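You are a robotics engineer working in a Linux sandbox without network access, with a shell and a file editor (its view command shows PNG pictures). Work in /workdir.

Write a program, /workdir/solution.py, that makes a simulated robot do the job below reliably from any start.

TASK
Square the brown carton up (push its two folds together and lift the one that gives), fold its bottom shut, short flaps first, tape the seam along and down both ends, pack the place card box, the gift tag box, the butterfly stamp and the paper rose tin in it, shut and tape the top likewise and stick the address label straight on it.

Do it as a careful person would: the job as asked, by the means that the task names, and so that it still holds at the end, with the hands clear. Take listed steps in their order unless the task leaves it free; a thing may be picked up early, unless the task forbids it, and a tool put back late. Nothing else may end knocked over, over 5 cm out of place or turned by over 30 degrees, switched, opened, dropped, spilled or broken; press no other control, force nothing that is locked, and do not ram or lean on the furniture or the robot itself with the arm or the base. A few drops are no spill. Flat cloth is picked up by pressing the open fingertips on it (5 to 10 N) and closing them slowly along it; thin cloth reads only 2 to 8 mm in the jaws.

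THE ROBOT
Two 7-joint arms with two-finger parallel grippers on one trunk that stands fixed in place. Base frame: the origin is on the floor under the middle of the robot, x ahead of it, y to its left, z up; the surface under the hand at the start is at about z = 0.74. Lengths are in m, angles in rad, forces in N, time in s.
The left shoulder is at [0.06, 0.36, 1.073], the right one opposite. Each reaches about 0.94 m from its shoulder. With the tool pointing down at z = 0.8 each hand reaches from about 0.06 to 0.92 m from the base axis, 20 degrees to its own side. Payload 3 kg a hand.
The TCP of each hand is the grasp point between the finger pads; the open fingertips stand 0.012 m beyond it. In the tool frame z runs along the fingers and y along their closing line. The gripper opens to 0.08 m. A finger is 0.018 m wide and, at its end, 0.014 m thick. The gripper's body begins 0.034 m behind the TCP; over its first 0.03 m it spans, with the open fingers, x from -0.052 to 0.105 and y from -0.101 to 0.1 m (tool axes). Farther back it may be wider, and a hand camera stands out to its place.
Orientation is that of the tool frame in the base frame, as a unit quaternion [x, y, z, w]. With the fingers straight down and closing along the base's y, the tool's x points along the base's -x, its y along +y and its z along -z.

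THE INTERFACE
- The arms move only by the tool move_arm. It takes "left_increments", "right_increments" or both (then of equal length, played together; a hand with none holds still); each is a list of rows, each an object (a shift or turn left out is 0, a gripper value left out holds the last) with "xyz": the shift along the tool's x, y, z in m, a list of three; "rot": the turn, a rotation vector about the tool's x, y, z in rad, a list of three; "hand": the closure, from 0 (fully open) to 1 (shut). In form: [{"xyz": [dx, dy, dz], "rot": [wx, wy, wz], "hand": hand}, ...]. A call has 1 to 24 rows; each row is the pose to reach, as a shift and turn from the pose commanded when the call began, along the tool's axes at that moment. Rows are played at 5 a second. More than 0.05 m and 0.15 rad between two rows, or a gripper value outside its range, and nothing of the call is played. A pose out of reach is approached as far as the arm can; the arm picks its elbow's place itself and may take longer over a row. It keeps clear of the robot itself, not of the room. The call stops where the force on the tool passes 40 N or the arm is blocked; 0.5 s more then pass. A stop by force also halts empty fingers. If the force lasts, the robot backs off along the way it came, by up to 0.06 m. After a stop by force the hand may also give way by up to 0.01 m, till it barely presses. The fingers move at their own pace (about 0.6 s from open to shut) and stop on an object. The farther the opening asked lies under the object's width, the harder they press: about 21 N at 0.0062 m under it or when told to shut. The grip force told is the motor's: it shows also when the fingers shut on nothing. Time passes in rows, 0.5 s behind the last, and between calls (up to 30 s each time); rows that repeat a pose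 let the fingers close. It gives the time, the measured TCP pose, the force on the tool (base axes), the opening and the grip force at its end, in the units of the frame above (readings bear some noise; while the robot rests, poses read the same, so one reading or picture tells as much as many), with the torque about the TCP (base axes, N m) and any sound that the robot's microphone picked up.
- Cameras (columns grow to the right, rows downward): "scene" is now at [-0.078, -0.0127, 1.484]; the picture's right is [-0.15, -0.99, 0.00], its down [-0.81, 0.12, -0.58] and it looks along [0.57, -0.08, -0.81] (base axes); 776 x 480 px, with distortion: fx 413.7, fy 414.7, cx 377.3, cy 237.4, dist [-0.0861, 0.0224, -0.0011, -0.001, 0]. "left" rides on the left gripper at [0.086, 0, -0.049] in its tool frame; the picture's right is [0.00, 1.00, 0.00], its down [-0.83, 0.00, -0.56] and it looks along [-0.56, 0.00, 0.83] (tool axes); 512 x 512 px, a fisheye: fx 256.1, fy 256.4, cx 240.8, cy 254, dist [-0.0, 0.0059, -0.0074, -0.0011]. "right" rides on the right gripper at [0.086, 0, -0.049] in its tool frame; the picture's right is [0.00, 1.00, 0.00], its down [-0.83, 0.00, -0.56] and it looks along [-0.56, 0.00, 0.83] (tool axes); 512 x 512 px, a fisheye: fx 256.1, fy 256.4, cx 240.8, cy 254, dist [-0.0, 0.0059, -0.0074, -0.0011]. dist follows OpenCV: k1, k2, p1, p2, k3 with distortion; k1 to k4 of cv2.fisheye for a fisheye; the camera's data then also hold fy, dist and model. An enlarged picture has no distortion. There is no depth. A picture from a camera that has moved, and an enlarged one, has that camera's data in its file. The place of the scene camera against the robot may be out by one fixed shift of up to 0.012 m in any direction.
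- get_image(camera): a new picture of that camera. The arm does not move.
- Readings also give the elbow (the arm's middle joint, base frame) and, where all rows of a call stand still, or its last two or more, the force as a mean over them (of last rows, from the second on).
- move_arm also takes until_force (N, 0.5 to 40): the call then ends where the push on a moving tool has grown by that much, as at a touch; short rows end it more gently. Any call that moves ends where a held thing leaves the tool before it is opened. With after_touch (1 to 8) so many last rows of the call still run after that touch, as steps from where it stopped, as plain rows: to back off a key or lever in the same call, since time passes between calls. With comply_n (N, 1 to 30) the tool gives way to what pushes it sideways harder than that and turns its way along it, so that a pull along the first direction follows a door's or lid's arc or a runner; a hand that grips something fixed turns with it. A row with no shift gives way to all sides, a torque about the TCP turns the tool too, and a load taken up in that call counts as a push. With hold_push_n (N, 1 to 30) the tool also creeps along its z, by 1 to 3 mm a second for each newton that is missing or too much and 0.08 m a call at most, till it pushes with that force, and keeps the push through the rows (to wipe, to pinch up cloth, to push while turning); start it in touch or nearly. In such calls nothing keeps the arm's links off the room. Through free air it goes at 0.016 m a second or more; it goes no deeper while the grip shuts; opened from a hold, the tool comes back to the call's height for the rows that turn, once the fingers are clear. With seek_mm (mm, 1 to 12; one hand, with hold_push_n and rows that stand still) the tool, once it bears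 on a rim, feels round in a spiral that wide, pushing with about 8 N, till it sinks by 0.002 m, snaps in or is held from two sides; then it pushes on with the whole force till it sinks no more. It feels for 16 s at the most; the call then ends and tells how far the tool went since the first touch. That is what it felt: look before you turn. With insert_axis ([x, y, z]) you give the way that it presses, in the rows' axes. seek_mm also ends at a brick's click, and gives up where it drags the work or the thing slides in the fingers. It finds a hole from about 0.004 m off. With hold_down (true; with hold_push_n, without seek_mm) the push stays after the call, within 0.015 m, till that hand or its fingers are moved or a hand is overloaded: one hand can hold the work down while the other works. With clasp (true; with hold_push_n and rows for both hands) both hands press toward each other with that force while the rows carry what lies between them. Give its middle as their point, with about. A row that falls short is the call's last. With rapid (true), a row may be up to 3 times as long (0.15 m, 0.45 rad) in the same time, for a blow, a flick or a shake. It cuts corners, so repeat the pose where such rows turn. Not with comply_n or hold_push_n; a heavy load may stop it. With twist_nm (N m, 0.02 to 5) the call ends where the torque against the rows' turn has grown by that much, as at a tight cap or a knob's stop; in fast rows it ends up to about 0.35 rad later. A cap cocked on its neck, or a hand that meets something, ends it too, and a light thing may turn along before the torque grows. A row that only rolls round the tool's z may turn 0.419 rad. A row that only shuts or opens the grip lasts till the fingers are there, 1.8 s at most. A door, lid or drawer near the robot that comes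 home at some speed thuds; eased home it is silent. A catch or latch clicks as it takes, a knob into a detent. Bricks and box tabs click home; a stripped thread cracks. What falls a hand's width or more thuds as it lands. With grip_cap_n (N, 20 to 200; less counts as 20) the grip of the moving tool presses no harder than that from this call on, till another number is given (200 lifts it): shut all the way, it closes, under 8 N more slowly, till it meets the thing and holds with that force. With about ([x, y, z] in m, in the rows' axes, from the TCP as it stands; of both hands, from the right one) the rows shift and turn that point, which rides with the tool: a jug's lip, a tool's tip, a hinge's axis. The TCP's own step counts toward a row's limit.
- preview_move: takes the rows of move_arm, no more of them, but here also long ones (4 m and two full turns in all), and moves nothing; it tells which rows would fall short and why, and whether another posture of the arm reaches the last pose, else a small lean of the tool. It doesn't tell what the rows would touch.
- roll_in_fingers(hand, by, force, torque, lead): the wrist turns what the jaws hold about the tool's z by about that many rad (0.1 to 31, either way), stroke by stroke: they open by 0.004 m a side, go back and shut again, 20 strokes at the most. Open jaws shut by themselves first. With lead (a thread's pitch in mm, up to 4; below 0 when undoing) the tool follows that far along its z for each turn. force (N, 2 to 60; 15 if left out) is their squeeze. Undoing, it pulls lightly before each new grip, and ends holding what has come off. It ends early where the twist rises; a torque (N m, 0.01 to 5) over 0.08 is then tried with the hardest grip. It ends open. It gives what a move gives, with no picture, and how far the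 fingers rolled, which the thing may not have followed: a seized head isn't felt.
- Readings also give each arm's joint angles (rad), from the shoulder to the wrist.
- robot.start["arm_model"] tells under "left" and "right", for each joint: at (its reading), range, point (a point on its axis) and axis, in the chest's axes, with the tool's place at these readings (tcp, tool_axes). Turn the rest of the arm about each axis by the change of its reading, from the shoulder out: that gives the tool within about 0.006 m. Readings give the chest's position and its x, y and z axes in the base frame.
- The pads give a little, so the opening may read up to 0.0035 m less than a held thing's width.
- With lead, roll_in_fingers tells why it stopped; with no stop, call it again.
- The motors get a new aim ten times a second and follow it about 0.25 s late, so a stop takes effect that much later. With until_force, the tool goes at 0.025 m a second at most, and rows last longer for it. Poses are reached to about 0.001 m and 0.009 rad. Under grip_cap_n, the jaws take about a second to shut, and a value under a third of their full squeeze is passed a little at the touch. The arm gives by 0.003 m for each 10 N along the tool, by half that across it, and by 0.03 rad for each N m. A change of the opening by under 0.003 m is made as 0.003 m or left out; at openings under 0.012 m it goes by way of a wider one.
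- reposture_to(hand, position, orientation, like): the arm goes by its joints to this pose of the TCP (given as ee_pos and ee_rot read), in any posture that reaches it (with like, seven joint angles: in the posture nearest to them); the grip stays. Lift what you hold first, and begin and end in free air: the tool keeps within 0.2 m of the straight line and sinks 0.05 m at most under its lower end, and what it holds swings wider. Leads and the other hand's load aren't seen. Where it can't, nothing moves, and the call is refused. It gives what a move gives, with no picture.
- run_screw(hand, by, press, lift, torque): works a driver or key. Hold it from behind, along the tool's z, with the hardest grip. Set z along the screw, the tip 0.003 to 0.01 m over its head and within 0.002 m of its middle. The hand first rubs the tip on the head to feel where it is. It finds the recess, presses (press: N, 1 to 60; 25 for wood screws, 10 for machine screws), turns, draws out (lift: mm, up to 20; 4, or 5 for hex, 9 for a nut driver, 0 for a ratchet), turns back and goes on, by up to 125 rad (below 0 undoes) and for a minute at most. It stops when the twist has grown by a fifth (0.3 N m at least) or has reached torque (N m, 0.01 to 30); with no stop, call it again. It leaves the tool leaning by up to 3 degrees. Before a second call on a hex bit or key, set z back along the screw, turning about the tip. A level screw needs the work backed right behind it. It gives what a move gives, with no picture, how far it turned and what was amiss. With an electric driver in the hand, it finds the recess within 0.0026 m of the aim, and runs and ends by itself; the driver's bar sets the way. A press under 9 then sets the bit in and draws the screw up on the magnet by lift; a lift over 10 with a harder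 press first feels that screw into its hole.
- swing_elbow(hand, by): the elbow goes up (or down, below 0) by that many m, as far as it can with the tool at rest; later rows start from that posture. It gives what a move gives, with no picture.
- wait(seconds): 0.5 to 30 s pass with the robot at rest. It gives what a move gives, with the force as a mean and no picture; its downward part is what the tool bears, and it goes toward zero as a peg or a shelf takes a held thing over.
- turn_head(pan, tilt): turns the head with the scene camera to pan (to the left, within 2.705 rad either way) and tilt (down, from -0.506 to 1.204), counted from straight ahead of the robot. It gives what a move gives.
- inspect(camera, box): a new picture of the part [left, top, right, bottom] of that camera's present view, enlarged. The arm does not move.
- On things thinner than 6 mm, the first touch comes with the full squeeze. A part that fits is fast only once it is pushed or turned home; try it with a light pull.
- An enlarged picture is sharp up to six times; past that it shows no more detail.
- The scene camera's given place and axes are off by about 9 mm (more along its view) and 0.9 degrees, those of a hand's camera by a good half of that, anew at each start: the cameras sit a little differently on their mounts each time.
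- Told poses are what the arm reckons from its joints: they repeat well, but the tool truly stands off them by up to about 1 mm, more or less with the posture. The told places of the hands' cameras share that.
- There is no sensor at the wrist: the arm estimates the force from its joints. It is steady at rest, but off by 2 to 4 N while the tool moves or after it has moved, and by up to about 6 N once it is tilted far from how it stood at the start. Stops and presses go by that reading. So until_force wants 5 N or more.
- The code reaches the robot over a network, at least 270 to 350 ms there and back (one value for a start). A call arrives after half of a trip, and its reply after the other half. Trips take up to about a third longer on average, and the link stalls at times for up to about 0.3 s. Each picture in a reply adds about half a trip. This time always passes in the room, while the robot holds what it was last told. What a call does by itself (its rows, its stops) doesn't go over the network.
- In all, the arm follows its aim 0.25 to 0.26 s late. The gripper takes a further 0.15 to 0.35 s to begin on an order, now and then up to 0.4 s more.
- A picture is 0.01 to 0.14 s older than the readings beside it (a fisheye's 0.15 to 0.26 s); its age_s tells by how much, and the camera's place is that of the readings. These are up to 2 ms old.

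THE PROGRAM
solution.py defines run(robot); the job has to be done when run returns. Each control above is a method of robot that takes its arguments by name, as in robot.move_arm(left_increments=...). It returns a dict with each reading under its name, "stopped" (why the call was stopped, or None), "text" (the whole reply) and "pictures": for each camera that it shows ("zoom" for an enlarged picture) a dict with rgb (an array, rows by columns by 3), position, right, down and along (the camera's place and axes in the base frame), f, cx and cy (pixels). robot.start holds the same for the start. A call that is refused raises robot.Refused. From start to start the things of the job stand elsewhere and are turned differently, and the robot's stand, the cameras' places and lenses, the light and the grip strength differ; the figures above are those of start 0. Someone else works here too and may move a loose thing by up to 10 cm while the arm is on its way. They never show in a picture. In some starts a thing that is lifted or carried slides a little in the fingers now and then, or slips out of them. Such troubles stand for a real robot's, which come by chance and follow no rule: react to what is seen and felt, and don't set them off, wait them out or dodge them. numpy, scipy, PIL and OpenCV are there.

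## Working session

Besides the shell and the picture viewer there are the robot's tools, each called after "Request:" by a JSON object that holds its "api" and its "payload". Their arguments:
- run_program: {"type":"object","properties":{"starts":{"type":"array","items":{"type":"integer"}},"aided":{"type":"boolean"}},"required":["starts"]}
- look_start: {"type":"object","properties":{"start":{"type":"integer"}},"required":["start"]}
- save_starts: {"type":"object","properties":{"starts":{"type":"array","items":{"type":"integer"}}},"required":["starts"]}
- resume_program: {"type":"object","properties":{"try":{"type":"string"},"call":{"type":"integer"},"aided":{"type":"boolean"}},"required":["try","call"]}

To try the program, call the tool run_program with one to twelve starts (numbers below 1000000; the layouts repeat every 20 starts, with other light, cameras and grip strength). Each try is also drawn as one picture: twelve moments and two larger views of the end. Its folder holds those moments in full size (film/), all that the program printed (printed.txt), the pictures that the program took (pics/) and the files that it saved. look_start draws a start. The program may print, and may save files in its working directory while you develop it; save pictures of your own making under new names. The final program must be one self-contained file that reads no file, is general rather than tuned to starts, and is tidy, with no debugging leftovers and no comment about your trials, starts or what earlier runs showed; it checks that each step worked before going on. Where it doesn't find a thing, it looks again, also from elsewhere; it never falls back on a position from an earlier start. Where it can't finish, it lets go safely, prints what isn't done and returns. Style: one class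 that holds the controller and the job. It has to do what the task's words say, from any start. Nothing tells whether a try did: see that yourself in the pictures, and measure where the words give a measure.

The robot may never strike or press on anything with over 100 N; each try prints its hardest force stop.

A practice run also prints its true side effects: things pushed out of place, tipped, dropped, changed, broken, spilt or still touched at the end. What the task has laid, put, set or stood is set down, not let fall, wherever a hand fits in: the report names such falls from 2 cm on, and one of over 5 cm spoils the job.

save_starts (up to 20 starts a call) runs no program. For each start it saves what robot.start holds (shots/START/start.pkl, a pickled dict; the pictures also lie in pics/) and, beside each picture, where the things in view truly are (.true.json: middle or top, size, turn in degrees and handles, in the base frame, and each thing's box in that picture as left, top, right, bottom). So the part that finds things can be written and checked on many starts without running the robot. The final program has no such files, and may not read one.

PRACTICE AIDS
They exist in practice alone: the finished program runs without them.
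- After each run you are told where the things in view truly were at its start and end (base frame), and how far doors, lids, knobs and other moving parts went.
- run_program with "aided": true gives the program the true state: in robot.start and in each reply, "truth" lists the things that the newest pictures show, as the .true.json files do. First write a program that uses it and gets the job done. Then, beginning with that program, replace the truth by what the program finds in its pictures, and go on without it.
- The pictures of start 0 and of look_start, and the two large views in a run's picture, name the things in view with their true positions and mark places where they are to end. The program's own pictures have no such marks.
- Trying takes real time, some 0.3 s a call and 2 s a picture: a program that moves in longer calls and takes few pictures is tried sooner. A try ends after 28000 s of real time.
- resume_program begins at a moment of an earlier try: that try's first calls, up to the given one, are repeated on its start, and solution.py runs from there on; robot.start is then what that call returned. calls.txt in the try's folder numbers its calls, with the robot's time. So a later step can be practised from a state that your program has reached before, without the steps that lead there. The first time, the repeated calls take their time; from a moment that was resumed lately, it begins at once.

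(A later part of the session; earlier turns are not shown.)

```bash
cd /workdir; cat src/00_head* src/10_move*
```

```text
"""Squares up, tapes, packs and labels a carton with two arms.

Lengths are in m and angles in degrees (joint angles in rad). A hand's pose is (position, Rotation) and a step
is {hand: pose}. A thing's place is (x, y, z, yaw), with z the level that it stands on. The carton's own frame
has y along its seam, so that x points away from the robot at a yaw of 0.
"""
import re

import cv2
import numpy as np
from scipy.ndimage import map_coordinates, median_filter
from scipy.optimize import least_squares
from scipy.spatial.transform import Rotation

X, Y, Z = np.eye(3)
SIDE = {'left': 1, 'right': -1}
OTHER = {'left': 'right', 'right': 'left'}
AXES = ('right', 'down', 'along')
TABLE = 0.74
SHOULDER = np.array([0.06, 0.36, 1.073])  # the left one
END, FLANK = 0.113, 0.078  # half the carton's length and width
BOTTOM_UP, UPRIGHT = 0.127, 0.053  # how high the middle of its walls is, standing on its flaps or on its bottom
HINGE, LID = 0.0465, 0.053  # how far the short flaps' creases and the shut flaps' faces are from that middle
FEEDER = 0.075  # how high the label lies in its own frame
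DROOP = 0.01  # how much lower the gun's handle is when the gun lies upside down
SPREAD = 44  # how far long flaps lean out after they have been bent level
TIP, TIP_EDGE, WRIST = np.array([(0, 0, 0.0123), (0.0088, 0, 0.0123), (0, 0, -0.207)])  # in the tool frame


def unit(v):
    return np.asarray(v, float) / np.linalg.norm(v)


def turn(axis, angle):
    return Rotation.from_rotvec(unit(axis) * np.radians(angle))


def heading(yaw):
    return turn(Z, yaw).apply(X)


def wrap(angle, period=360):
    return (angle + period / 2) % period - period / 2


def frame(z, x):
    """The tool frame with its fingers along z and its camera toward x."""
    z = unit(z)
    x = unit(x - z * (x @ z))
    return Rotation.from_matrix(np.c_[x, np.cross(z, x), z])


DOWN = frame(-Z, -X)


def bring(part, point, attitude):
    """The pose that brings a part of the tool to a point."""
    return np.asarray(point, float) - attitude.apply(part), attitude


def blend(pose, other, share):
    """The pose at a share of the straight way from one pose to another."""
    spin = (pose[1].inv() * other[1]).as_rotvec()
    return pose[0] + share * (other[0] - pose[0]), pose[1] * Rotation.from_rotvec(share * spin)


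def rows_through(start, steps, pace=0.045):
    """Rows that take the hands from one step through others in straight lines, by pace m at the most."""
    last, rows = start, []
    for step in steps:
        goal = {**last, **step}
        count = max(1, *(int(np.ceil(max(np.linalg.norm(goal[hand][0] - point) / pace,
                                         (attitude.inv() * goal[hand][1]).magnitude() / 0.14)))
                         for hand, (point, attitude) in last.items()))
        rows += [{hand: blend(last[hand], goal[hand], k / count) for hand in start} for k in range(1, count + 1)]
        last = rows[-1]
    return rows


def apart(place, other):
    """The distance between places, with a degree of yaw counted as 2 mm."""
    return np.linalg.norm((place - other) * (1, 1, 0, 0.002), axis=-1)


def spot(place, points):
    """Points of a thing's frame in the base frame."""
    return place[:3] + turn(Z, place[3]).apply(points)


def placed(place, step):
    """A step of a thing's frame in the base frame."""
    return {hand: (spot(place, point), turn(Z, place[3]) * attitude) for hand, (point, attitude) in step.items()}


def course(place, steps):
    return [placed(place, step) for step in steps]


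def within(place, inner):
    """A place of a thing's frame in the base frame."""
    return np.append(spot(place, inner[:3]), place[3] + inner[3])


def shifted(step, shift):
    return {hand: (point + shift, attitude) for hand, (point, attitude) in step.items()}


def backed(step, way):
    """A step drawn back along the fingers."""
    return {hand: bring(way * Z, *pose) for hand, pose in step.items()}


def wrist(hand, pose):
    """Where the wrist is from its shoulder."""
    return pose[0] + pose[1].apply(WRIST) - SHOULDER * (1, SIDE[hand], 1)


def overhead(step, height=1.05):
    """A step raised to a height, and drawn forward or inward where a wrist would be too near a shoulder."""
    raised = {}
    for hand, (point, attitude) in step.items():
        x, y, _ = wrist(hand, (point, attitude))
        clear_x, clear_y = np.sqrt(np.maximum(0.36 ** 2 - np.square([y, x]), 0))
        forward, inward = max(clear_x - x, 0), max(clear_y - SIDE[hand] * y - 2 * SHOULDER[1], 0)
        raised[hand] = (point + (forward, SIDE[hand] * inward, max(height - point[2], 0)), attitude)
    return raised


def edge(start, end, z, drop=0.0, count=8):
    """Outline rows (point, outward normal, height of the face below) of an edge with the thing on its left."""
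    (x0, y0), (x1, y1) = start, end
    normal = unit([y1 - y0, x0 - x1, 0])
    return np.array([[x0 + (x1 - x0) * t, y0 + (y1 - y0) * t, z, *normal, drop]
                     for t in (np.arange(count) + 1) / (count + 1)])


def block(x0, x1, y0, y1, z, drop=0.0, count=8):
    corners = [(x0, y0), (x1, y0), (x1, y1), (x0, y1)]
    return np.vstack([edge(corners[i - 1], corners[i], z, drop, count) for i in range(4)])


def disc(x, y, radius, z, drop=0.0, count=24):
    normals = [heading(360 * k / count) for k in range(count)]
    return np.array([[x + radius * n[0], y + radius * n[1], z, *n, drop] for n in normals])


def lying(reach, *angles):
    """Corners of the carton on its side, for each angle of its end walls. Its middle counts where it is held."""
    return [np.array([(x, y - 0.8 * up[1], 0.003 + z) + k * up for x in (-BOTTOM_UP, reach) for k in (0, 1)
                      for y, z in ((-END, 0), (END, 0), (-0.108, 0.006 * k - 0.003), (0.108, 0.006 * k - 0.003))])
            for up in (turn(X, -angle).apply(-0.15 * Y) for angle in angles)]


def standing(mid, fold, short_flaps=False):
    """Corners of the standing carton for each shear that it may have.

    Its long flaps are folded in by an angle, and its short ones may still stand up."""
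    rim = (0.0765 - 0.075 * np.sin(np.radians(fold)), 0.108, mid + 0.051 + 0.075 * np.cos(np.radians(fold)))
    corners = [rim] + [(x, y, z) for x, y in ((FLANK, 0.108), (0.073, END)) for z in (0.002, mid + 0.05)]
    if short_flaps:
        corners.append((0.072, END, mid + 0.122))
    return [np.array([(a * x, b * y + shear * a * x, z) for x, y, z in corners for a in (-1, 1) for b in (-1, 1)])
            for shear in (-0.04, 0, 0.04)]


def leaning(outline, angle):
    """An outline drawn on a sheet that rises along x at that angle."""
    rise = turn(Y, -angle)
    return np.c_[rise.apply(outline[:, :3]), rise.apply(outline[:, 3:6]), outline[:, 6]]


def handle(end):
    """The outline of the gun's handle, from its butt to where it goes out of sight."""
    return np.vstack([edge((-0.055, -0.011), (end, -0.011), 0.04, 0.022), edge((end, 0.011), (-0.055, 0.011), 0.04, 0.022),
                      edge((-0.0615, 0.008), (-0.0615, -0.008), 0.039, 0.02)])


# What is looked for: its colour and its outline in its own frame.
LOOKS = {
    'flat carton': ('brown', np.vstack([
        edge((0.127, -0.26), (0.127, -0.04), 0.011, 0.008, 9), edge((0.127, -0.04), (0.127, 0.11), 0.004, 0.004, 6),
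        edge((-0.127, 0.11), (-0.127, -0.11), 0.006, 0.006, 9), edge((-0.125, -0.11), (-0.125, -0.26), 0.009, 0.005, 6),
        edge((0.05, 0.111), (-0.05, 0.111), 0.008, 0.008, 10), edge((-0.05, -0.261), (0.05, -0.261), 0.012, 0.008, 10)])),
    'gun': ('red', np.vstack([handle(0.07), disc(0.1268, 0.026, 0.036, 0.054)])),
    'upturned gun': ('red', leaning(np.vstack([handle(0.04), disc(0.1268, -0.026, 0.036, 0.053, count=36)[22:33]]), 5.5)
                     - DROOP * np.eye(7)[2]),
    'label': ('light', np.vstack([
        edge((-0.025, -0.038), (0.057, -0.038), 0.075), edge((0.057, -0.038), (0.057, 0.038), 0.075),
        edge((0.057, 0.038), (-0.025, 0.038), 0.075)])),
    'laid label': ('light', block(-0.057, 0.057, -0.038, 0.038, FEEDER)),
    'feeder': ('dark', block(-0.039, 0.079, -0.06, 0.06, 0.075, 0.075)),
    'board': ('dark', block(-0.095, 0.095, -0.13, 0.13, 0.006, 0.006)),
    'table edge': ('light', edge((0, 0.4), (0, -0.4), 0, count=40)),
    'wall': ('dark', edge((0.2, 0), (-0.2, 0), 0, count=30)),
    'leaflet': ('brown', leaning(np.vstack([
        disc(0.049, 0.104, 0.04, 0, count=12), block(0.006, 0.079, -0.146, -0.049, 0, count=3)]
        + [disc(0.138, y, 0.036, 0, count=10) for y in (0.15, 0.05, -0.05)]), 67)),
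    'place card box': ('purple', block(-0.05, 0.05, -0.0275, 0.0275, 0.032, 0.032)),
    'gift tag box': ('green', block(-0.0425, 0.0425, -0.025, 0.025, 0.028, 0.028)),
    'butterfly stamp': ('brown', block(-0.025, 0.025, -0.025, 0.025, 0.026, 0.022)),
    'paper rose tin': ('pink', disc(0, 0, 0.026, 0.032, 0.032)),
    'finger pads': ('dark', np.vstack([
        edge((0.0063, 0.041), (0.0063, 0.051), 0.0123, count=5), edge((-0.0055, 0.04), (0.0063, 0.04), 0.0123, count=5),
        edge((0.0063, -0.051), (0.0063, -0.041), 0.0123, count=5), edge((0.0063, -0.04), (-0.0055, -0.04), 0.0123, count=5)])),
}
# By how much each may be turned from where it is expected, and the least share of its outline that has to show.
SEARCH = {'flat carton': (40, 0.3), 'gun': (35, 0.45), 'upturned gun': (35, 0.45), 'label': (15, 0.6), 'feeder': (45, 0.35), 'board': (90, 0.35),
          'table edge': (15, 0.4), 'leaflet': (25, 0.15), 'place card box': (90, 0.35), 'gift tag box': (90, 0.22),
          'butterfly stamp': (45, 0.4), 'paper rose tin': (0, 0.35), 'carton': (30, 0.38), 'laid label': (30, 0.4)}
# Hue (degrees from red toward yellow) and the saturation from which a pixel counts fully.
HUES = {'brown': (31, 0.35), 'red': (0, 0.45), 'purple': (-94, 0.13), 'green': (90, 0.16), 'pink': (-24, 0.25)}

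# What is packed, in order: its length, width and height.
GOODS = {'place card box': (0.1, 0.055, 0.032), 'gift tag box': (0.085, 0.05, 0.028),
         'butterfly stamp': (0.05, 0.05, 0.026), 'paper rose tin': (0.052, 0.052, 0.032)}

# How each is packed: the hand's pitch, where it grips along the thing, and the thing's x and z in the carton.
# The hand fits in on the middle line only, and the short flaps swing in beside it, so the things are stacked.
STOWAGE = {'place card box': (30, 0.014, -0.012, 0.003), 'gift tag box': (25, 0, -0.012, 0.035),
           'butterfly stamp': (25, 0, -0.04, 0.063), 'paper rose tin': (10, 0, 0.016, 0.063)}

# How the carton is clasped for each quarter turn: its extent (x from, x to, z from, z to) about the middle of its
# walls, the point (x, z) on the end walls that is held, and the roll of the hands at the start.
STAND_UP = ((-0.127, 0.127, -0.078, 0.078), (-0.018, 0.045), -45)
LAY_DOWN = ((-0.078, 0.078, -0.127, 0.053), (-0.045, 0.018), -45)
SET_UPRIGHT = ((-0.127, 0.053, -0.078, 0.078), (-0.052, 0.046), -90)
# The hand's tilt and grasp point, in the gun's frame, at which the palm keeps the heavy nose from sinking.
GUN_HELD = (34.2, (0.057, 0, 0.0378))
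GUN_SPAN = 0.31  # how far from its shoulder the wrist has to be for that
HANDLE = 0.022
ROLLER, NOSE, BUTT = np.array([(0.2357, -0.0314, 0.029), (0.247, 0, 0), (-0.045, 0, 0.029)])
# The label's place in the carton's frame: along the seam, in the middle of the front flap, by then the far one.
LABEL_PLACE = np.array([0.038, 0, UPRIGHT + LID - FEEDER, 90])

# The joint angles at rest, from the shoulder out, and the leeway at a limit over which its strain falls to a third.
AT_REST = (-1.58, 0.59, 1.7, 2.04, -0.62, 1.26, 0.37)
LEEWAY = 0.1

# The room that things take, as blocks (x from, x to, y from, y to, height) in their own frames.
BULK = {
    'gun': [(-0.063, 0.08, -0.012, 0.012, 0.044), (0.075, 0.179, 0.004, 0.048, 0.058),
            (0.09, 0.164, -0.012, 0.064, 0.058), (0.105, 0.149, -0.026, 0.078, 0.058), (0.16, 0.247, -0.044, 0.0, 0.056)],
    'flat carton': [(-0.127, 0.127, -0.26, 0.11, 0.012)],
    'carton': [(-FLANK, FLANK, -END, END, 0.22)],
    'open carton': [(-0.13, 0.13, -0.108, 0.108, 0.157), (-FLANK, FLANK, -0.117, 0.117, 0.177)],
    'site': [(-x, x, -y, y, 0) for x, y in ((0.137, 0.05), (0.1, 0.1), (0.05, 0.137))],
    'feeder': [(-0.057, 0.079, -0.06, 0.06, 0.077)],
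    'board': [(-0.095, 0.095, -0.13, 0.13, 0.006)],
    'table edge': [(-1, 0, -1, 1, 0)],
    'leaflet': [(0.014 * k, 0.2, -0.21, 0.21, 0.033 * (k + 1)) for k in range(8)],
    **{name: [(-a / 2, a / 2, -b / 2, b / 2, c)] for name, (a, b, c) in GOODS.items()},
}
# The hand and the wrist as balls (x, y, z, radius) in the tool frame.
HAND = np.array([(0, y, 0, 0.012) for y in (-0.025, 0.025)]
                + [(0, y, z, 0.026) for y in (-0.08, -0.04, 0, 0.04, 0.08) for z in (-0.057, -0.084)]
                + [(-0.036, 0, -0.055, 0.018), (0.09, 0, -0.065, 0.023)]
                + [(0, y, -0.128, 0.028) for y in (-0.075, -0.05, 0.05, 0.075)]
                + [(0, 0, -z, 0.045) for z in (0.13, 0.17, 0.21, 0.25)])


class CartonPacker:
    def __init__(self, robot):
        self.robot = robot
        self.state = dict(robot.start)
        self.arms = robot.start['arm_model']
        self.aim = {hand: self.pose(hand) for hand in SIDE}
        self.places = {}
        self.whites = {}
        self.mounts = {camera: (np.zeros(3), Rotation.identity()) for camera in ('scene', *SIDE)}
        self.shapes = []
        self.held = {}  # what each hand carries or holds down
        self.stray = None  # what has slipped out of a hand and is not found yet
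        self.scene = None
        self.wall = None  # the y at which the table ends at the wall on the right
        self.gun_home = self.gun_left = None  # where the gun belongs, and where the hand last left it
        self.lowering = None  # the steps that lay the gun down when it hangs from the hand

    # ------------------------------------------------------------------ moving

    def call(self, control, **arguments):
        try:
            reply = getattr(self.robot, control)(**arguments)
        except self.robot.Refused as refusal:
            raise RuntimeError(f'{control} was refused: {refusal}') from refusal
        self.state.update(reply)
        return reply

    def pose(self, hand):
        return np.array(self.state[f'{hand}_ee_pos']), Rotation.from_quat(self.state[f'{hand}_ee_rot'])

    def force(self, hand):
        return np.array(self.state[f'{hand}_force'])

    def gap(self, hand):
        return self.state[f'{hand}_finger_gap']

    def joints(self, hand):
        return np.array([self.state[f'{hand}_joint angles']])

    def arrived(self, hand):
        """Whether the hand is at its aim, allowing for how far the arm gives under load."""
        (point, attitude), (aim, aimed) = self.pose(hand), self.aim[hand]
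        return (np.linalg.norm(point - aim) < 0.006 + np.linalg.norm(self.force(hand)) / 2200
                and (attitude.inv() * aimed).magnitude() < 0.08)

    def increments(self, hands, steps, **closure):
        """Steps as the robot takes them: from the present aim and along the tool's axes."""
        rows = {}
        for hand in hands:
            origin, back = self.aim[hand][0], self.aim[hand][1].inv()
            rows[f'{hand}_increments'] = [
                {'xyz': back.apply(step[hand][0] - origin).tolist(), 'rot': (back * step[hand][1]).as_rotvec().tolist(),
                 **closure} for step in steps if hand in step]
        return rows

    def move(self, *steps, pace=0.045, gap=None, dwell=0, roughly=False, **options):
        """Goes through the steps in straight lines, pace m a row.

        Returns False if until_force ended it or if, going roughly, a hand fell short."""
        hands = [hand for hand in SIDE if any(hand in step for step in steps)]
        rows = rows_through({hand: self.aim[hand] for hand in hands}, steps, pace)
        rows += rows[-1:] * dwell
        closure = {} if gap is None else {'hand': 1 - gap / 0.08}
        for first in range(0, len(rows), 24):
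            batch = rows[first:first + 24]
            stopped = self.call('move_arm', **self.increments(hands, batch, **closure), **options)['stopped'] or ''
            self.aim.update(batch[-1])
            short = [hand for hand in hands if not self.arrived(hand)]
            if stopped or short:
                self.aim.update({hand: self.pose(hand) for hand in hands})
            self.check_loads(stopped)
            if 'left the tool' in stopped:  # it was only brushed, not carried
                row = int(re.search(r'row (\d+)', stopped)[1])
                return self.move(*rows[first + row - 1:], pace=pace, gap=gap, roughly=roughly, **options)
            if 'until_force' in options if stopped else short and roughly:
                return False
            if stopped or short:
                raise RuntimeError(stopped or f'the {short[0]} hand fell short of its pose')
        return True

    def check_loads(self, stopped):
        """Raises if a thing has slipped out of a hand, and notes where that was."""
        widths = {'gun': HANDLE, **{name: size[1] for name, size in GOODS.items()}}
        for hand, name in list(self.held.items()):
            if self.gap(hand) < widths.get(name, 0) - 0.008 or ('left the tool' in stopped and f'{hand} hand' in stopped):
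                del self.held[hand]
                self.stray, self.lowering, self.places[name] = name, None, np.append(self.pose(hand)[0][:2], (TABLE, 0))
                raise RuntimeError(f'the {name} slipped out of the {hand} hand')

    def shift(self, hands, by, **options):
        return self.move(shifted({hand: self.aim[hand] for hand in hands}, by), **options)

    def grip(self, hand, gap, **options):
        self.move({hand: self.aim[hand]}, gap=gap, dwell=3, **options)

    def press(self, hand, direction, force, most):
        """Goes on along a direction until the hand is pushed back with that force, and tells how far it went."""
        free, gone = self.force(hand), 0.0
        while (missing := force - (free - self.force(hand)) @ direction) > 0:
            if gone > most:
                raise RuntimeError(f'the {hand} hand found nothing to press on')
            stride = np.clip(missing / 2200, 0.0008, 0.003)
            self.shift([hand], stride * direction)
            gone += stride
        return gone

    def repose(self, hand, pose, like):
        """Goes through free air by the joints, into the posture nearest to the given one. Tells whether it can."""
        try:
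            reply = self.robot.reposture_to(hand=hand, position=pose[0].tolist(), orientation=pose[1].as_quat().tolist(),
                                            like=list(like))
        except self.robot.Refused:
            return False
        self.state.update(reply)
        self.aim[hand] = self.pose(hand)
        self.check_loads(reply['stopped'] or '')
        if reply['stopped']:
            raise RuntimeError(reply['stopped'])
        return True

    def toward(self, hand, joints, pose):
        """Brings rows of joint angles nearer to a pose by the least change, as the robot does.

        Also tells what leeway each had: at the joints' limits, to keep the elbow up and out of view, to keep the
        arm off the wall on its right, and between the bulges of its forearm and its shoulder."""
        arm, side = self.arms[hand], SIDE[hand]
        spin, shift, points, axes = np.eye(3), np.array(self.state['chest position']), [], []
        for point, axis, angles in zip(arm['point'], arm['axis'], (joints - arm['at']).T):
            points.append(shift + spin @ point)
            axes.append(spin @ unit(axis))
            spin = spin @ Rotation.from_rotvec(np.outer(angles, unit(axis))).as_matrix()
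            shift = points[-1] - spin @ point
        tcp, attitude = shift + spin @ arm['tcp'], Rotation.from_matrix(spin @ np.transpose(arm['tool_axes']))
        miss = np.c_[pose[0] - tcp, (pose[1] * attitude.inv()).as_rotvec()]
        slopes = np.stack([np.hstack(np.broadcast_arrays(np.cross(axis, tcp - point), axis))
                           for point, axis in zip(points, axes)], 1)
        change = (slopes @ np.linalg.solve(slopes.swapaxes(1, 2) @ slopes + 1e-4 * np.eye(6), miss[..., None]))[..., 0]
        (low, high), elbow = np.transpose(arm['range']), points[3]
        forearm = points[5] + axes[4] * ((elbow - points[5]) * axes[4]).sum(1, keepdims=True)
        bulges = np.min([np.linalg.norm(points[5] - side * 0.09 * axes[5] - points[1] + out * axes[1], axis=1)
                         for out in (-0.075, 0.075)], axis=0)
        leeway = np.c_[joints - low, high - joints, 3 * (side * elbow[:, 1] - 0.15), 3 * (elbow[:, 2] - 1),
                       6 * (np.minimum(elbow[:, 1] - 0.015, forearm[:, 1]) - self.wall - 0.01), 6 * (bulges - 0.13),
                       1 - 20 * np.linalg.norm(miss, axis=1)]
        return joints + change / np.maximum(np.abs(change).max(1, keepdims=True) / 0.5, 1), leeway

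    def strain(self, hand, joints, pose, steps):
        """How near the arm comes to its limits on its way from a pose through the steps, for each posture to start in.

        Each limit that it reaches counts as 1, and those that it passes count more."""
        least = np.inf
        for row in rows_through({hand: pose}, steps):
            joints, leeway = self.toward(hand, self.toward(hand, joints, row[hand])[0], row[hand])
            least = np.minimum(least, leeway)
        return (np.exp(-np.maximum(least, 0) / LEEWAY) - np.minimum(least, 0) / LEEWAY).sum(1)

    def prepare(self, hand, pose, steps):
        """Goes to a pose in another posture if the arm has too little leeway to take the steps from there as it is."""
        as_it_is = self.strain(hand, self.joints(hand), self.aim[hand], [{hand: pose}, *steps])[0]
        if as_it_is < 0.2:
            return
        low, high = np.transpose(self.arms[hand]['range'])
        postures = np.random.default_rng(0).uniform(low, high, (400, 7))
        for _ in range(25):
            postures, leeway = self.toward(hand, np.clip(postures, low, high), pose)
        postures = postures[leeway.min(1) > 0]
        strain = self.strain(hand, postures, pose, [{hand: pose}, *steps]) + 0.02 * np.abs(postures - self.joints(hand)).sum(1)
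        while strain.min(initial=np.inf) < as_it_is - 0.05:
            best = postures[strain.argmin()]
            if self.repose(hand, pose, best):
                return
            strain[np.abs(postures - best).max(1) < 0.5] = np.inf

    def carry(self, hand, *steps):
        """Takes a load through the steps: straight if the arm can, else from higher up in another posture."""
        if self.strain(hand, self.joints(hand), self.aim[hand], steps)[0] > 1.3:
            self.rise([hand], 1.15)
            self.prepare(hand, overhead(steps[0], 1.15)[hand], steps)
        self.move(steps[0], *steps)

    def rise(self, hands, height=1.05):
        low = {hand: self.aim[hand] for hand in hands if self.aim[hand][0][2] < height - 0.005}
        if low and not self.move(overhead(low, height), roughly=True):
            if min(self.aim[hand][0][2] for hand in low) < height - 0.06:
                raise RuntimeError('a hand cannot be raised')

    def rest(self, hands=tuple(SIDE)):
        """Takes the empty hands up and to the sides, out of the scene camera's view of the work."""
        hands = [hand for hand in hands if hand not in self.held]
        if not hands:
            return
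        homes = {hand: (np.array([0.6, 0.4 * SIDE[hand], 1.08]), DOWN) for hand in hands}
        raised = overhead({hand: self.aim[hand] for hand in hands}, 1.08)
        self.move(raised, raised, {hand: (point + SIDE[hand] * np.clip(0.25 - SIDE[hand] * point[1], 0, 0.1) * Y, attitude)
                                   for hand, (point, attitude) in raised.items()}, roughly=True)
        for hand in hands:
            if self.aim[hand][0][2] < 1.0:
                self.move(overhead({hand: self.aim[hand]}, 1.08), roughly=True)
            far = np.abs(self.joints(hand) - AT_REST).max() > 0.6
            if far and not self.repose(hand, homes[hand], AT_REST):
                self.move({hand: (homes[hand][0], self.aim[hand][1])}, roughly=True)
                self.repose(hand, homes[hand], AT_REST)
        self.move(homes)
```

```bash
cd /workdir; cat src/30_poses* src/90_run*; cat dev/x31.py
```

```text
    # ------------------------------------------------------------------ steps, in the frame of the thing worked on

    @staticmethod
    def inward(hand, point, tilt, roll=0):
        """The fingertips' edge at a point, the fingers tilted from straight down toward the other hand."""
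        side = SIDE[hand]
        return bring(TIP_EDGE, point, turn(Y, roll) * turn(X, -side * tilt) * frame(-Z, -side * Y))

    def on_flat(self, height):
        """Both hands on top of the flat carton."""
        return {'left': self.inward('left', (0.035, 0.09, height - 0.0045), 0),
                'right': self.inward('right', (0.035, -0.225, height), 0)}

    def at_folds(self, angle, squeeze, right_tilt=8, left_angle=0, left_tilt=8, shift=0):
        """The fingertips in the two folds, the right one raised by an angle round the crease between them."""
        crease = np.array([0, shift - 0.11, 0.0037])
        return {'left': self.inward('left', crease + turn(X, left_angle).apply(Y) * (0.22 - squeeze), left_tilt),
                'right': self.inward('right', crease - turn(X, -angle).apply(Y) * (0.15 - squeeze), right_tilt)}

    def raising(self):
        return [self.at_folds(*row) for row in (
            (1.8, -0.009), (1.8, 0.009), (6, 0.009), (12, 0.007), (20, 0.004), (30, 0.002),
            (40, 0.0015, 20, 3, 30, -0.01), (52, 0.0015, 19, 6, 48, -0.025), (65, 0.0015, 12, 8, 58, -0.04),
            (78, 0.002, 6, 9, 63, -0.05), (92, 0.0035, 0, 9, 65, -0.05))]

    def overbending(self):
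        bending = [(angle, np.interp(angle, (106, 127), (0.0035, 0.002)), -3) for angle in (99, 106, 113, 120, 127, 133)]
        easing = [(angle, (angle - 100) * 4e-5, 0) for angle in (125, 115, 105, 95, 84)]
        return [{'right': self.at_folds(*row, shift=-0.05)['right']} for row in bending + easing]

    def squaring(self):
        """The steps that need room beside the flat carton."""
        return self.raising() + [shifted(self.clasp(STAND_UP, 0, 0.02), y * Y) for y in (-0.055, -0.085)]

    def clasp(self, hold, angle, gap, lift=0.0):
        """Both hands at the end walls of a carton that has rolled by an angle and is lifted off the table."""
        (x0, x1, z0, z1), (x, z), roll = hold
        spin = turn(Y, angle)
        height = lift - spin.apply([(a, 0, b) for a in (x0, x1) for b in (z0, z1)])[:, 2].min()
        point = spin.apply((x, 0, z)) + height * Z
        return {hand: self.inward(hand, point + side * (END + gap) * Y, 83, roll + angle) for hand, side in SIDE.items()}

    @staticmethod
    def at_short_flaps(hinge, angle, radius, tilt, face=1):
        """The inner finger of each open hand on the outer (1) or inner (-1) face of a short flap."""
        step = {}
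        for hand, side in SIDE.items():
            attitude = turn(X, -side * tilt) * DOWN
            along, normal = turn(X, side * angle).apply([Z, side * face * Y])
            rim = min((TIP - side * y * Y for y in (0.04, 0.054)), key=lambda part: attitude.apply(part) @ normal)
            middle = TIP - side * 0.047 * Y
            lead = 0.003 + attitude.apply(middle - rim) @ normal
            step[hand] = bring(middle, (0, side * 0.11, hinge) + radius * along + lead * normal, attitude)
        return step

    @staticmethod
    def at_long_flaps(hinge, angle, radius, tilt, face=1):
        """The left hand on the far long flap and the right hand on the near one."""
        step = {}
        for hand, side in SIDE.items():
            along, normal = turn(Y, -side * angle).apply([Z, side * face * X])
            lead = 0.003 + 0.0088 * abs(np.cos(np.radians(angle + tilt)))
            step[hand] = bring(TIP, (side * 0.076, 0, hinge + 0.004) + radius * along + lead * normal,
                               turn(Y, side * tilt) * DOWN)
        return step

    @staticmethod
    def beside_long_flaps(hinge, spread):
        """The fingers just outside the edges of the long flaps, which lean out by an angle."""
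        reach = 0.101 + 0.076 * np.sin(np.radians(spread))
        return {hand: bring(TIP, (side * reach, 0, hinge + 0.043), turn(Y, side * (15 - spread / 3)) * DOWN)
                for hand, side in SIDE.items()}

    @staticmethod
    def at_corners(diagonal, height, gap):
        """Two opposite corners of the carton, each between the half-open fingers of a hand."""
        step = {}
        for hand, side in SIDE.items():
            corner, out = side * np.array([diagonal * FLANK, END, 0]), side * unit((diagonal, 1, 0))
            step[hand] = bring(TIP, corner + (gap - 0.0162) * out + height * Z, frame(-Z, out))
        return step

    @staticmethod
    def on_seam(top):
        return {'left': bring(0 * TIP, (0, 0.07, top), turn(X, -25) * frame(-Z, Y))}

    @staticmethod
    def at_gun(tilt, point):
        """The right hand on the gun's handle, its camera toward the nose."""
        return {'right': (np.array(point, float), turn(Y, -tilt) * frame(-Z, X))}

    @staticmethod
    def on_handle():
        """The right hand on the top of the gun's handle, where it passes over the label feeder, leaning forward."""
        return {'right': (np.array([0.043, 0, 0.0475]), turn(Y, 15) * DOWN)}

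    @staticmethod
    def at_butt(facing, angle=0):
        """The right hand on the butt of a gun that is raised about its nose, the camera toward that (1) or away (-1)."""
        return {'right': (NOSE + turn(Y, angle).apply(BUTT - NOSE), frame(-Z, X) if facing > 0 else turn(Y, 18) * DOWN)}

    @staticmethod
    def at_goods(name):
        """The left hand across a thing, pitched so that its camera stays above the carton's wall."""
        pitch, along, _, _ = STOWAGE[name]
        return {'left': (np.array([along, 0, GOODS[name][2] - 0.003]), turn(Y, -pitch) * frame(-Z, X))}

    @staticmethod
    def at_label(hand, along, height):
        """The fingertips over the label's middle line, slanting so that they close across its faces.

        The left hand comes in askew, which keeps its wrist off the right shoulder."""
        part, skew = (TIP - 0.007 * X, -30) if hand == 'left' else (TIP, 0)
        return {hand: bring(part, (along, 0, FEEDER + height), turn(Y, 55) * turn(Z, skew) * frame(X, -Y))}

    @staticmethod
    def on_label(hand, along, height, tilt=0):
        """The fingertips on the label's middle line, the hand leaning out over its free end."""
        return {hand: bring(TIP, (along, 0, FEEDER + height), turn(Y, tilt) * frame(-Z, X))}

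    def with_roller(self, along, height, lean):
        """The right hand with the gun's roller over the seam, at a distance right of the middle."""
        gun = turn(X, lean) * Rotation.from_matrix(np.c_[-Z, Y, X])
        point, attitude = self.at_gun(*GUN_HELD)['right']
        return {'right': ((0, -along, height) + gun.apply(point - ROLLER), gun * attitude)}

    # ------------------------------------------------------------------ the job

    def steps(self):
        """What is to be done, each step with its actions. An action that fails can be begun again."""
        return [('find the things', self.survey),
                ('square the carton up', self.make_room, self.square_up),
                ('stand it bottom up', self.stand_up),
                ('fold the bottom shut', lambda: self.fold_flaps(BOTTOM_UP, 0)),
                ('tape the bottom', *self.taping(BOTTOM_UP)),
                ('turn the carton over', self.lay_down, self.set_upright),
                ('spread the top flaps', self.spread_flaps),
                *((f'pack the {name}', lambda name=name: self.pack(name)) for name in GOODS),
                ('fold the top shut', lambda: self.fold_flaps(UPRIGHT, SPREAD)),
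                ('tape the top', *self.taping(UPRIGHT), self.tidy_gun),
                ('stick the label on', self.lay_label, self.smooth_label)]

    def let_go(self):
        """Puts back what the hands carry, lets go of all else and takes them away."""
        for hand in SIDE:
            self.aim[hand], name = self.pose(hand), self.held.get(hand)
            if name == 'gun':
                self.shift([hand], 0.06 * Z - 0.06 * heading(self.places['carton'][3] + 90), pace=0.01)
                self.put_gun_down()
            elif name in GOODS:
                self.put_back(name)
            elif name is None:
                self.shift([hand], 0.02 * Z, pace=0.005, gap=min(self.gap(hand) + 0.015, 0.08), roughly=True)
        if 'left' in self.held:
            self.release_flaps()
        self.rest()

    def put_label_back(self, hand):
        place = within(self.places['feeder'], (0.02, 0, 0, 0))
        self.make_way(hand)
        self.hover(place, self.laying(hand)[0], 0.02, None)
        self.play(place, *self.laying(hand), pace=0.005)
        self.release_label(hand, place)
        self.rest()

    def attempt(self, action):
        for _ in range(3):
            try:
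                if self.stray:
                    self.find_stray()
                action()
                return True
            except RuntimeError as trouble:
                if not self.recover(trouble):
                    break
        return False

    def recover(self, trouble):
        print(f'Trouble: {trouble}.')
        for _ in range(3):
            try:
                self.let_go()
                return True
            except RuntimeError as error:
                print(f'Trouble in letting go: {error}.')
        return False

    def run(self):
        steps = self.steps()
        while steps and all(self.attempt(action) for action in steps[0][1:]):
            steps.pop(0)
        for hand in [hand for hand, name in self.held.items() if name == 'label']:
            self.attempt(lambda: self.put_label_back(hand))
        print('Not done: ' + ', '.join(step[0] for step in steps) + '.' if steps else 'The job is done.')


def run(robot):
    CartonPacker(robot).run()

def EXTRA(s):
    s.stray = 'gun'; s.places['gun'] = np.array([0.45, -0.1, TABLE, 0]); s.shapes = standing(BOTTOM_UP, 42)
    s.rest(); s.find_stray(); print('END', s.places['gun'], s.truth['red parcel tape gun'])
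```

```bash
cd /workdir; cat src/22_find* src/25_room*
```

```text
    def look(self, camera, near=None):
        """A picture with its camera's place put right; the scene camera's is enlarged if a place is given."""
        if near is None:
            picture = dict(self.call('get_image', camera=camera)['pictures'][camera])
        else:
            columns, rows = self.project(self.scene, near[:3] + 0.1 * Z)
            height, width = self.scene['rgb'].shape[:2]
            left, top = int(np.clip(columns - 150, 0, width - 300)), int(np.clip(rows - 110, 0, height - 220))
            picture = dict(self.call('inspect', camera=camera, box=[left, top, left + 300, top + 220])['pictures']['zoom'])
        shift, spin = self.mounts[camera]
        picture['position'] = picture['position'] + (self.pose(camera)[1].apply(shift) if camera in SIDE else shift)
        picture.update({axis: spin.apply(picture[axis]) for axis in AXES})
        if camera not in self.whites:
            self.whites[camera] = self.white_of(picture)
        picture['white'] = self.whites[camera]
        if camera == 'scene' and near is None:
            self.scene = picture
        return picture

    def silhouette(self, picture, corners):
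        """The outline that the carton shows in a picture if it has these corners."""
        place, rows = self.places['carton'], []
        eye = turn(Z, -place[3]).apply(picture['position'] - place[:3])
        ring = corners[cv2.convexHull(np.float32(self.project(picture, spot(place, corners)).T), returnPoints=False).ravel()]
        for start, end in zip(ring, np.roll(ring, -1, axis=0)):
            normal = unit(np.cross(end - start, start - eye))
            normal *= np.sign(normal @ (start - corners.mean(0)))
            count = int(np.linalg.norm(end - start) / 0.012)
            rows += [[*point, *normal, 0] for point in np.linspace(start, end, count + 2)[1:-1]]
        return 'brown', np.array(rows)

    def see(self, name, picture, reach=0.12, shown=1.0):
        """Finds a thing near where it was, else within reach of there. Tells whether it shows.

        shown is the share of it that is expected to be in view."""
        turned, least = SEARCH[name]
        looks = [self.silhouette(picture, shape) for shape in self.shapes] if name == 'carton' else [LOOKS[name]]

        def near(place):
            return max((self.fit(picture, look, place, (0.015, 0.015, 0, min(turned, 8)), 0.005) for look in looks),
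                       key=lambda fitted: fitted[1])

        place, score = near(self.places[name])
        if score < 0.65 or apart(place, self.places[name]) > 0.014:
            look = looks[len(looks) // 2]
            step = 0.005 + 0.045 * np.hypot(look[1][:, 0], look[1][:, 1]).max()
            other, better = near(self.fit(picture, look, self.places[name], (reach, reach, 0, turned), step)[0])
            if better > score + 0.03:
                place, score = other, better
        if score >= least * shown:
            self.places[name] = place
        return score >= least * shown

    def view(self, hand, name):
        """The step from which a hand's camera looks down on a thing."""
        middle = spot(self.places[name], LOOKS[name][1][:, :3].mean(0) if name in LOOKS else (0, 0, 0))
        return {hand: (np.array([max(middle[0] + 0.03, 0.42), middle[1], 0.94 if name in LOOKS else 1.1]), DOWN)}

    def find(self, name):
        """Finds a thing with the scene camera, and failing that with the hands drawn aside or from above."""
        if self.see(name, self.look('scene', self.places[name])):
            return self.places[name]
        self.rest()
        if not self.see(name, self.look('scene'), 0.2):
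            hand = 'left' if self.places[name][1] > 0.05 else 'right'
            self.move(shifted(self.view(hand, name), 0.12 * Z))
            shows = self.see(name, self.look(hand), 0.2)
            self.rest()
            if not shows:
                raise RuntimeError(f'the {name} is not to be seen')
        return self.places[name]

    def find_stray(self):
        """Finds what has slipped out of a hand, however it is turned, on the table or on the board."""
        picture, gun = self.look('scene'), self.stray == 'gun'
        span, step = (0.25, 0.25, 0, 180 if gun else SEARCH[self.stray][0]), 0.012 if gun else 0.008
        fits = {name: self.fit(picture, LOOKS[name], self.places[self.stray], span, step)
                for name in LOOKS if name.endswith(self.stray)}
        name = max(fits, key=lambda name: fits[name][1])
        place = self.places[name] = fits[name][0]
        if not gun and self.room(np.zeros((1, 4)), place[None], ['board'])[0] < 0:
            place[2] += BULK['board'][0][4]
        self.find(name)
        if gun and (name != 'gun' or apart(self.places['gun'], self.gun_left) > 0.06):
            self.retrieve_gun(name)
        self.gun_left = self.places['gun'] if gun else self.gun_left
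        self.stray = None

    def calibrate_hand(self, hand, earlier):
        """Finds how a hand's camera sits on its mount from the open fingers' pads, which stay dark in two pictures."""
        picture, (point, attitude) = self.look(hand), self.pose(hand)
        picture['rgb'] = np.maximum(picture['rgb'], earlier['rgb'])
        picture.update({axis: attitude.inv().apply(picture[axis]) for axis in AXES},
                       position=attitude.inv().apply(picture['position'] - point))
        place, score = self.fit(picture, LOOKS['finger pads'], np.zeros(4), (0.014, 0.011, 0.014, 0), 0.001)
        if score < 0.6:
            raise RuntimeError(f'the {hand} finger pads do not show')
        self.mounts[hand] = (self.mounts[hand][0] - place[:3], Rotation.identity())

    def calibrate_scene(self, names):
        """Shifts and turns the scene camera until it shows these things where the hands' cameras found them."""
        picture, true, shown = self.look('scene'), [], []
        for name in names:
            place, score = self.fit(picture, LOOKS[name], self.places[name], (0.04, 0.04, 0, 3), 0.005)
            if score >= SEARCH[name][1]:
                points = LOOKS[name][1][::4, :3] if name not in GOODS else [(0, 0, GOODS[name][2])] * 3
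                true.append(spot(self.places[name], points))
                shown.append(self.project(picture, spot(place, points)))

        def misses(mount):
            moved = {**picture, **{axis: Rotation.from_rotvec(mount[3:]).apply(picture[axis]) for axis in AXES},
                     'position': picture['position'] + mount[:3]}
            return np.append(self.project(moved, np.vstack(true)) - np.hstack(shown), mount / 0.012)

        mount = least_squares(misses, np.zeros(6), x_scale=0.01, loss='soft_l1').x
        self.mounts['scene'] = (mount[:3], Rotation.from_rotvec(mount[3:]))

    def sweep(self):
        """Finds all things in one picture of the scene, each where it belongs beside the flat carton."""
        picture, missing = self.look('scene'), []
        self.places['flat carton'] = np.array([0.5, 0.1, TABLE, 0])
        for name, beside, offset, reach in (
                ('flat carton', 'flat carton', (0, 0, 0), 0.3), ('gun', 'flat carton', (-0.05, -0.38, 0), 0.2),
                ('feeder', 'flat carton', (0, -0.56, 0), 0.22), ('board', 'flat carton', (0.07, 0.33, 0), 0.2),
                ('leaflet', 'flat carton', (0.24, -0.05, 0), 0.16), ('table edge', 'flat carton', (-0.17, 0, 0), 0.1),
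                *((name, 'board', (0, 0, 0.006), 0.2) for name in GOODS)):
            self.places[name] = np.append(self.places[beside][:3] + offset, 0)
            if not self.see(name, picture, reach):
                missing.append(name)
        self.places['label'] = max((self.fit(picture, LOOKS['label'], self.places['feeder'] + (0, 0, 0, quarter),
                                             (0.02, 0.02, 0, 12), 0.005) for quarter in (-90, 0, 90)),
                                   key=lambda found: found[1])[0]
        return missing

    def survey(self):
        """Finds all things from afar, measures them from close by and calibrates the cameras."""
        self.call('turn_head', pan=0.0, tilt=0.95)
        self.rest()
        missing = self.sweep()
        for name in missing:
            self.find(name)
        earlier = {hand: self.look(hand) for hand in SIDE}
        views = {**self.view('left', 'board'), **self.view('right', 'gun')}
        self.move({hand: (np.append(point[:2], 1.08), DOWN) for hand, (point, _) in views.items()}, views, gap=0.08)
        measured = []
        for hand, names in (('left', ('board', *GOODS)), ('right', ('gun', 'label'))):
            self.calibrate_hand(hand, earlier[hand])
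            picture = self.look(hand)
            measured += [name for name in names if self.see(name, picture, 0.12)]
        self.move(shifted(views, 0.1 * Z), self.view('right', 'flat carton'))
        if self.see('flat carton', self.look('right')):
            measured.append('flat carton')
        self.rest()
        self.calibrate_scene(measured)
        picture = self.look('scene')
        for name in set(self.places) - set(measured):
            self.see(name, picture, 0.04)
        self.places['feeder'] = self.places['label']
        self.wall = self.fit(picture, LOOKS['wall'], (0.6, -0.8, TABLE, 0), (0, 0.18, 0, 2), 0.005)[0][1]
        self.gun_home = self.gun_left = self.places['gun']

    # ------------------------------------------------------------------ finding room

    @staticmethod
    def swept(steps, balls=HAND):
        """The balls that the hands fill in these steps."""
        return np.vstack([np.c_[point + attitude.apply(balls[:, :3]), balls[:, 3]]
                          for step in steps for point, attitude in step.values()])

    @staticmethod
    def beads(outline):
        return np.c_[outline[:, :3], np.zeros(len(outline))]

    def around_carton(self):
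        return [name for name in BULK if name in self.places and name not in ('flat carton', 'carton', 'site', 'table edge')]

    @staticmethod
    def clearance(balls, places, there, blocks):
        """How far balls that are put at each of the places stay from blocks: 0.03 at most, below 0 if they overlap."""
        least = np.full(len(places), 0.03)
        origins = (places[:, 0] - there[0] + 1j * (places[:, 1] - there[1])) * np.exp(-1j * np.radians(there[3]))
        spins = np.exp(1j * np.radians(places[:, 3] - there[3]))
        for x0, x1, y0, y1, height in blocks:
            over = np.maximum(places[0, 2] + balls[:, 2] - there[2] - height, 0)
            low = over - balls[:, 3] < 0.03
            if low.any():
                points = origins[:, None] + spins[:, None] * (balls[low, 0] + 1j * balls[low, 1])
                beside = np.abs(points - np.clip(points.real, x0, x1) - 1j * np.clip(points.imag, y0, y1))
                inside = np.min([points.real - x0, x1 - points.real, points.imag - y0, y1 - points.imag], axis=0)
                away = np.hypot(beside, over[low]) - np.maximum(inside, 0) * (over[low] == 0)
                least = np.minimum(least, (away - balls[low, 3]).min(1))
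        return least

    def room(self, balls, places, names):
        """How far balls of a thing's frame stay from the named things, with that thing at each of the places."""
        return np.min([self.clearance(balls, places, self.places[name], BULK[name]) for name in names], axis=0)

    def room_left(self, name, places, balls):
        """How far balls of the base frame stay from a thing if that is put at each of the places."""
        origins = -np.exp(-1j * np.radians(places[:, 3])) * (places[:, 0] + 1j * places[:, 1])
        return self.clearance(balls, np.c_[origins.real, origins.imag, -places[:, 2:]], np.zeros(4), BULK[name])

    def room_to_slide(self, outline, start, places, names):
        """The room that an outline has at each of the places, and on its straight way there."""
        return np.min([self.room(self.beads(outline), start + share * (places - start), names) + leeway
                       for share, leeway in ((0.33, 0.008), (0.67, 0.008), (1, 0.002))], axis=0)

    @staticmethod
    def cramp(steps, places, least):
        """By how much a wrist comes nearer to its shoulder than least, if the hands take the steps at each place."""
        origins, spins = places[:, 0] + 1j * places[:, 1], np.exp(1j * np.radians(places[:, 3]))
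        spans = [np.abs(origins + spins * complex(*(point + attitude.apply(WRIST))[:2])
                        - complex(SHOULDER[0], SIDE[hand] * SHOULDER[1]))
                 for step in steps for hand, (point, attitude) in step.items()]
        return np.maximum(least - np.min(spans, axis=0), 0)

    @staticmethod
    def roomiest(places, room, strain):
        """The place with the most room for the least strain. The last few millimetres of room count most."""
        return places[np.argmax(np.minimum(room, 0.02) + 4 * np.minimum(room - 0.008, 0) - strain)]

    @staticmethod
    def grid(place, x, y, yaw):
        """All places that lie off a place by one of the offsets each in x, y and yaw."""
        return place + np.stack(np.meshgrid(x, y, 0, yaw), -1).reshape(-1, 4)
```

```bash
cd /workdir; ls runs/087_start42 runs/087_start42/film | head -40; tail -40 runs/087_start42/log.txt | cut -c1-230; cat tools/build.py | head -120
```

```text
runs/087_start42:
calls.txt
film
film.png
joints.pkl
log.txt
look_find_stray_90.pkl
pics
printed.txt
solution.py

runs/087_start42/film:
00_302s.png
01_302s.png
02_306s.png
03_306s.png
04_306s.png
05_323s.png
06_323s.png
07_340s.png
08_340s.png
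09_340s.png
10_340s.png
11_340s.png
  #91 see upturned gun True score 0.94 moved [-0.6 -0.3  0.1] err upturn -175.6 224.1 3.4
  #92 STRAIN retrieve_gun right 9.00 -> 1.35 (best 1.33) [-1.   1.2  2.1  2.6 -0.9  1.5 -1.5]
  #94 see upturned gun True score 0.63 moved [-2.8 -5.3  0. ] err upturn 3.6 -0.3 -0.6
  #97 see upturned gun True score 0.54 moved [22.2  0.6  1.1] err upturn 25.8 0.4 0.5
  #99 INHAND gun [93. 17. 97. 26. -0. 33.] tilt 136 gap 0.0220 retrieve_gun
  #99 retrieve_gun:1262 r[ 0.5  0.7 -4.3] 0.022   [-1.   1.2  2.2  2.7 -0.9  1.5 -1.4]
  #100 retrieve_gun:1262 r[-0.5 -0.1 -5. ] 0.022   [-1.   1.2  2.3  2.5 -0.7  1.7 -1.5]
  #101 INHAND gun [ 67.  18. 118.  17.   0.  39.] tilt 129 gap 0.0220 find_stray
  #101 retrieve_gun:1263 r[-2.6 -0.6 -3. ] 0.022   [-0.9  0.7  1.5  1.5 -0.6  1.6 -0. ]
  #102 INHAND gun [ 50.  17. 127.  11.  -1.  41.] tilt 130 gap 0.0220 find_stray
  #102 retrieve_gun:1263 r[-0.6  0.1 -3.9] 0.022   [-0.2  1.   0.9  0.4 -0.6  2.1  0.2]
FAILED at call 102 RuntimeError('the right hand fell short of its pose') ['EXTRA:1702', 'find_stray:632', 'retrieve_gun:1263', 'move:338']
left [0.6  0.4  1.08] [0.6 0.5 2.6] [-1.58  0.56  1.7   2.04 -0.59  1.24  0.35]
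right [ 0.739 -0.308  1.154] [-0.6  0.1 -3.9] [-0.16  0.96  0.86  0.45 -0.64  2.12  0.16]
"""build.py final | build.py FIRST LAST [-v names] [-r run] [-x extra.py]"""
import sys,glob,base64,pickle,zlib
src=''.join(open(f).read() for f in sorted(glob.glob('/workdir/src/*.py'))); a=sys.argv[1:]
if a[0]!='final':
    opt=lambda k: a[a.index(k)+1] if k in a else None
    first,last=int(a[0]),int(a[1]); saved=None
    if opt('-r'):
        d=glob.glob('/workdir/runs/%s*'%opt('-r'))[0]; f=glob.glob(d+'/**/state_%s.pkl'%(opt('-s') or first),recursive=True)[0]; st=pickle.load(open(f,'rb'))
        import numpy as np
        st[0].setdefault('arms',pickle.load(open(d+'/joints.pkl','rb'))[1] if glob.glob(d+'/joints.pkl') else pickle.load(open('/workdir/shots/0/start.pkl','rb'))['arm_model'])
        if st[0].get('scene'): st[0]['scene']['rgb']=np.zeros((*st[0]['scene']['rgb'].shape[:2],0),np.uint8)
        saved=base64.b64encode(pickle.dumps(st)).decode(); print('resume',d.split('/')[-1],'call',st[1])
    src+='\nFIRST,LAST,VERBOSE,SAVED=%r\n'%((first,last,(opt('-v') or '').split(','),saved),)+open('/workdir/dev/harness.py').read()
    src+=open(opt('-x')).read() if opt('-x') else '\ndef EXTRA(s): pass\n'
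open('/workdir/solution.py','w').write(src); compile(src,'solution.py','exec')
```

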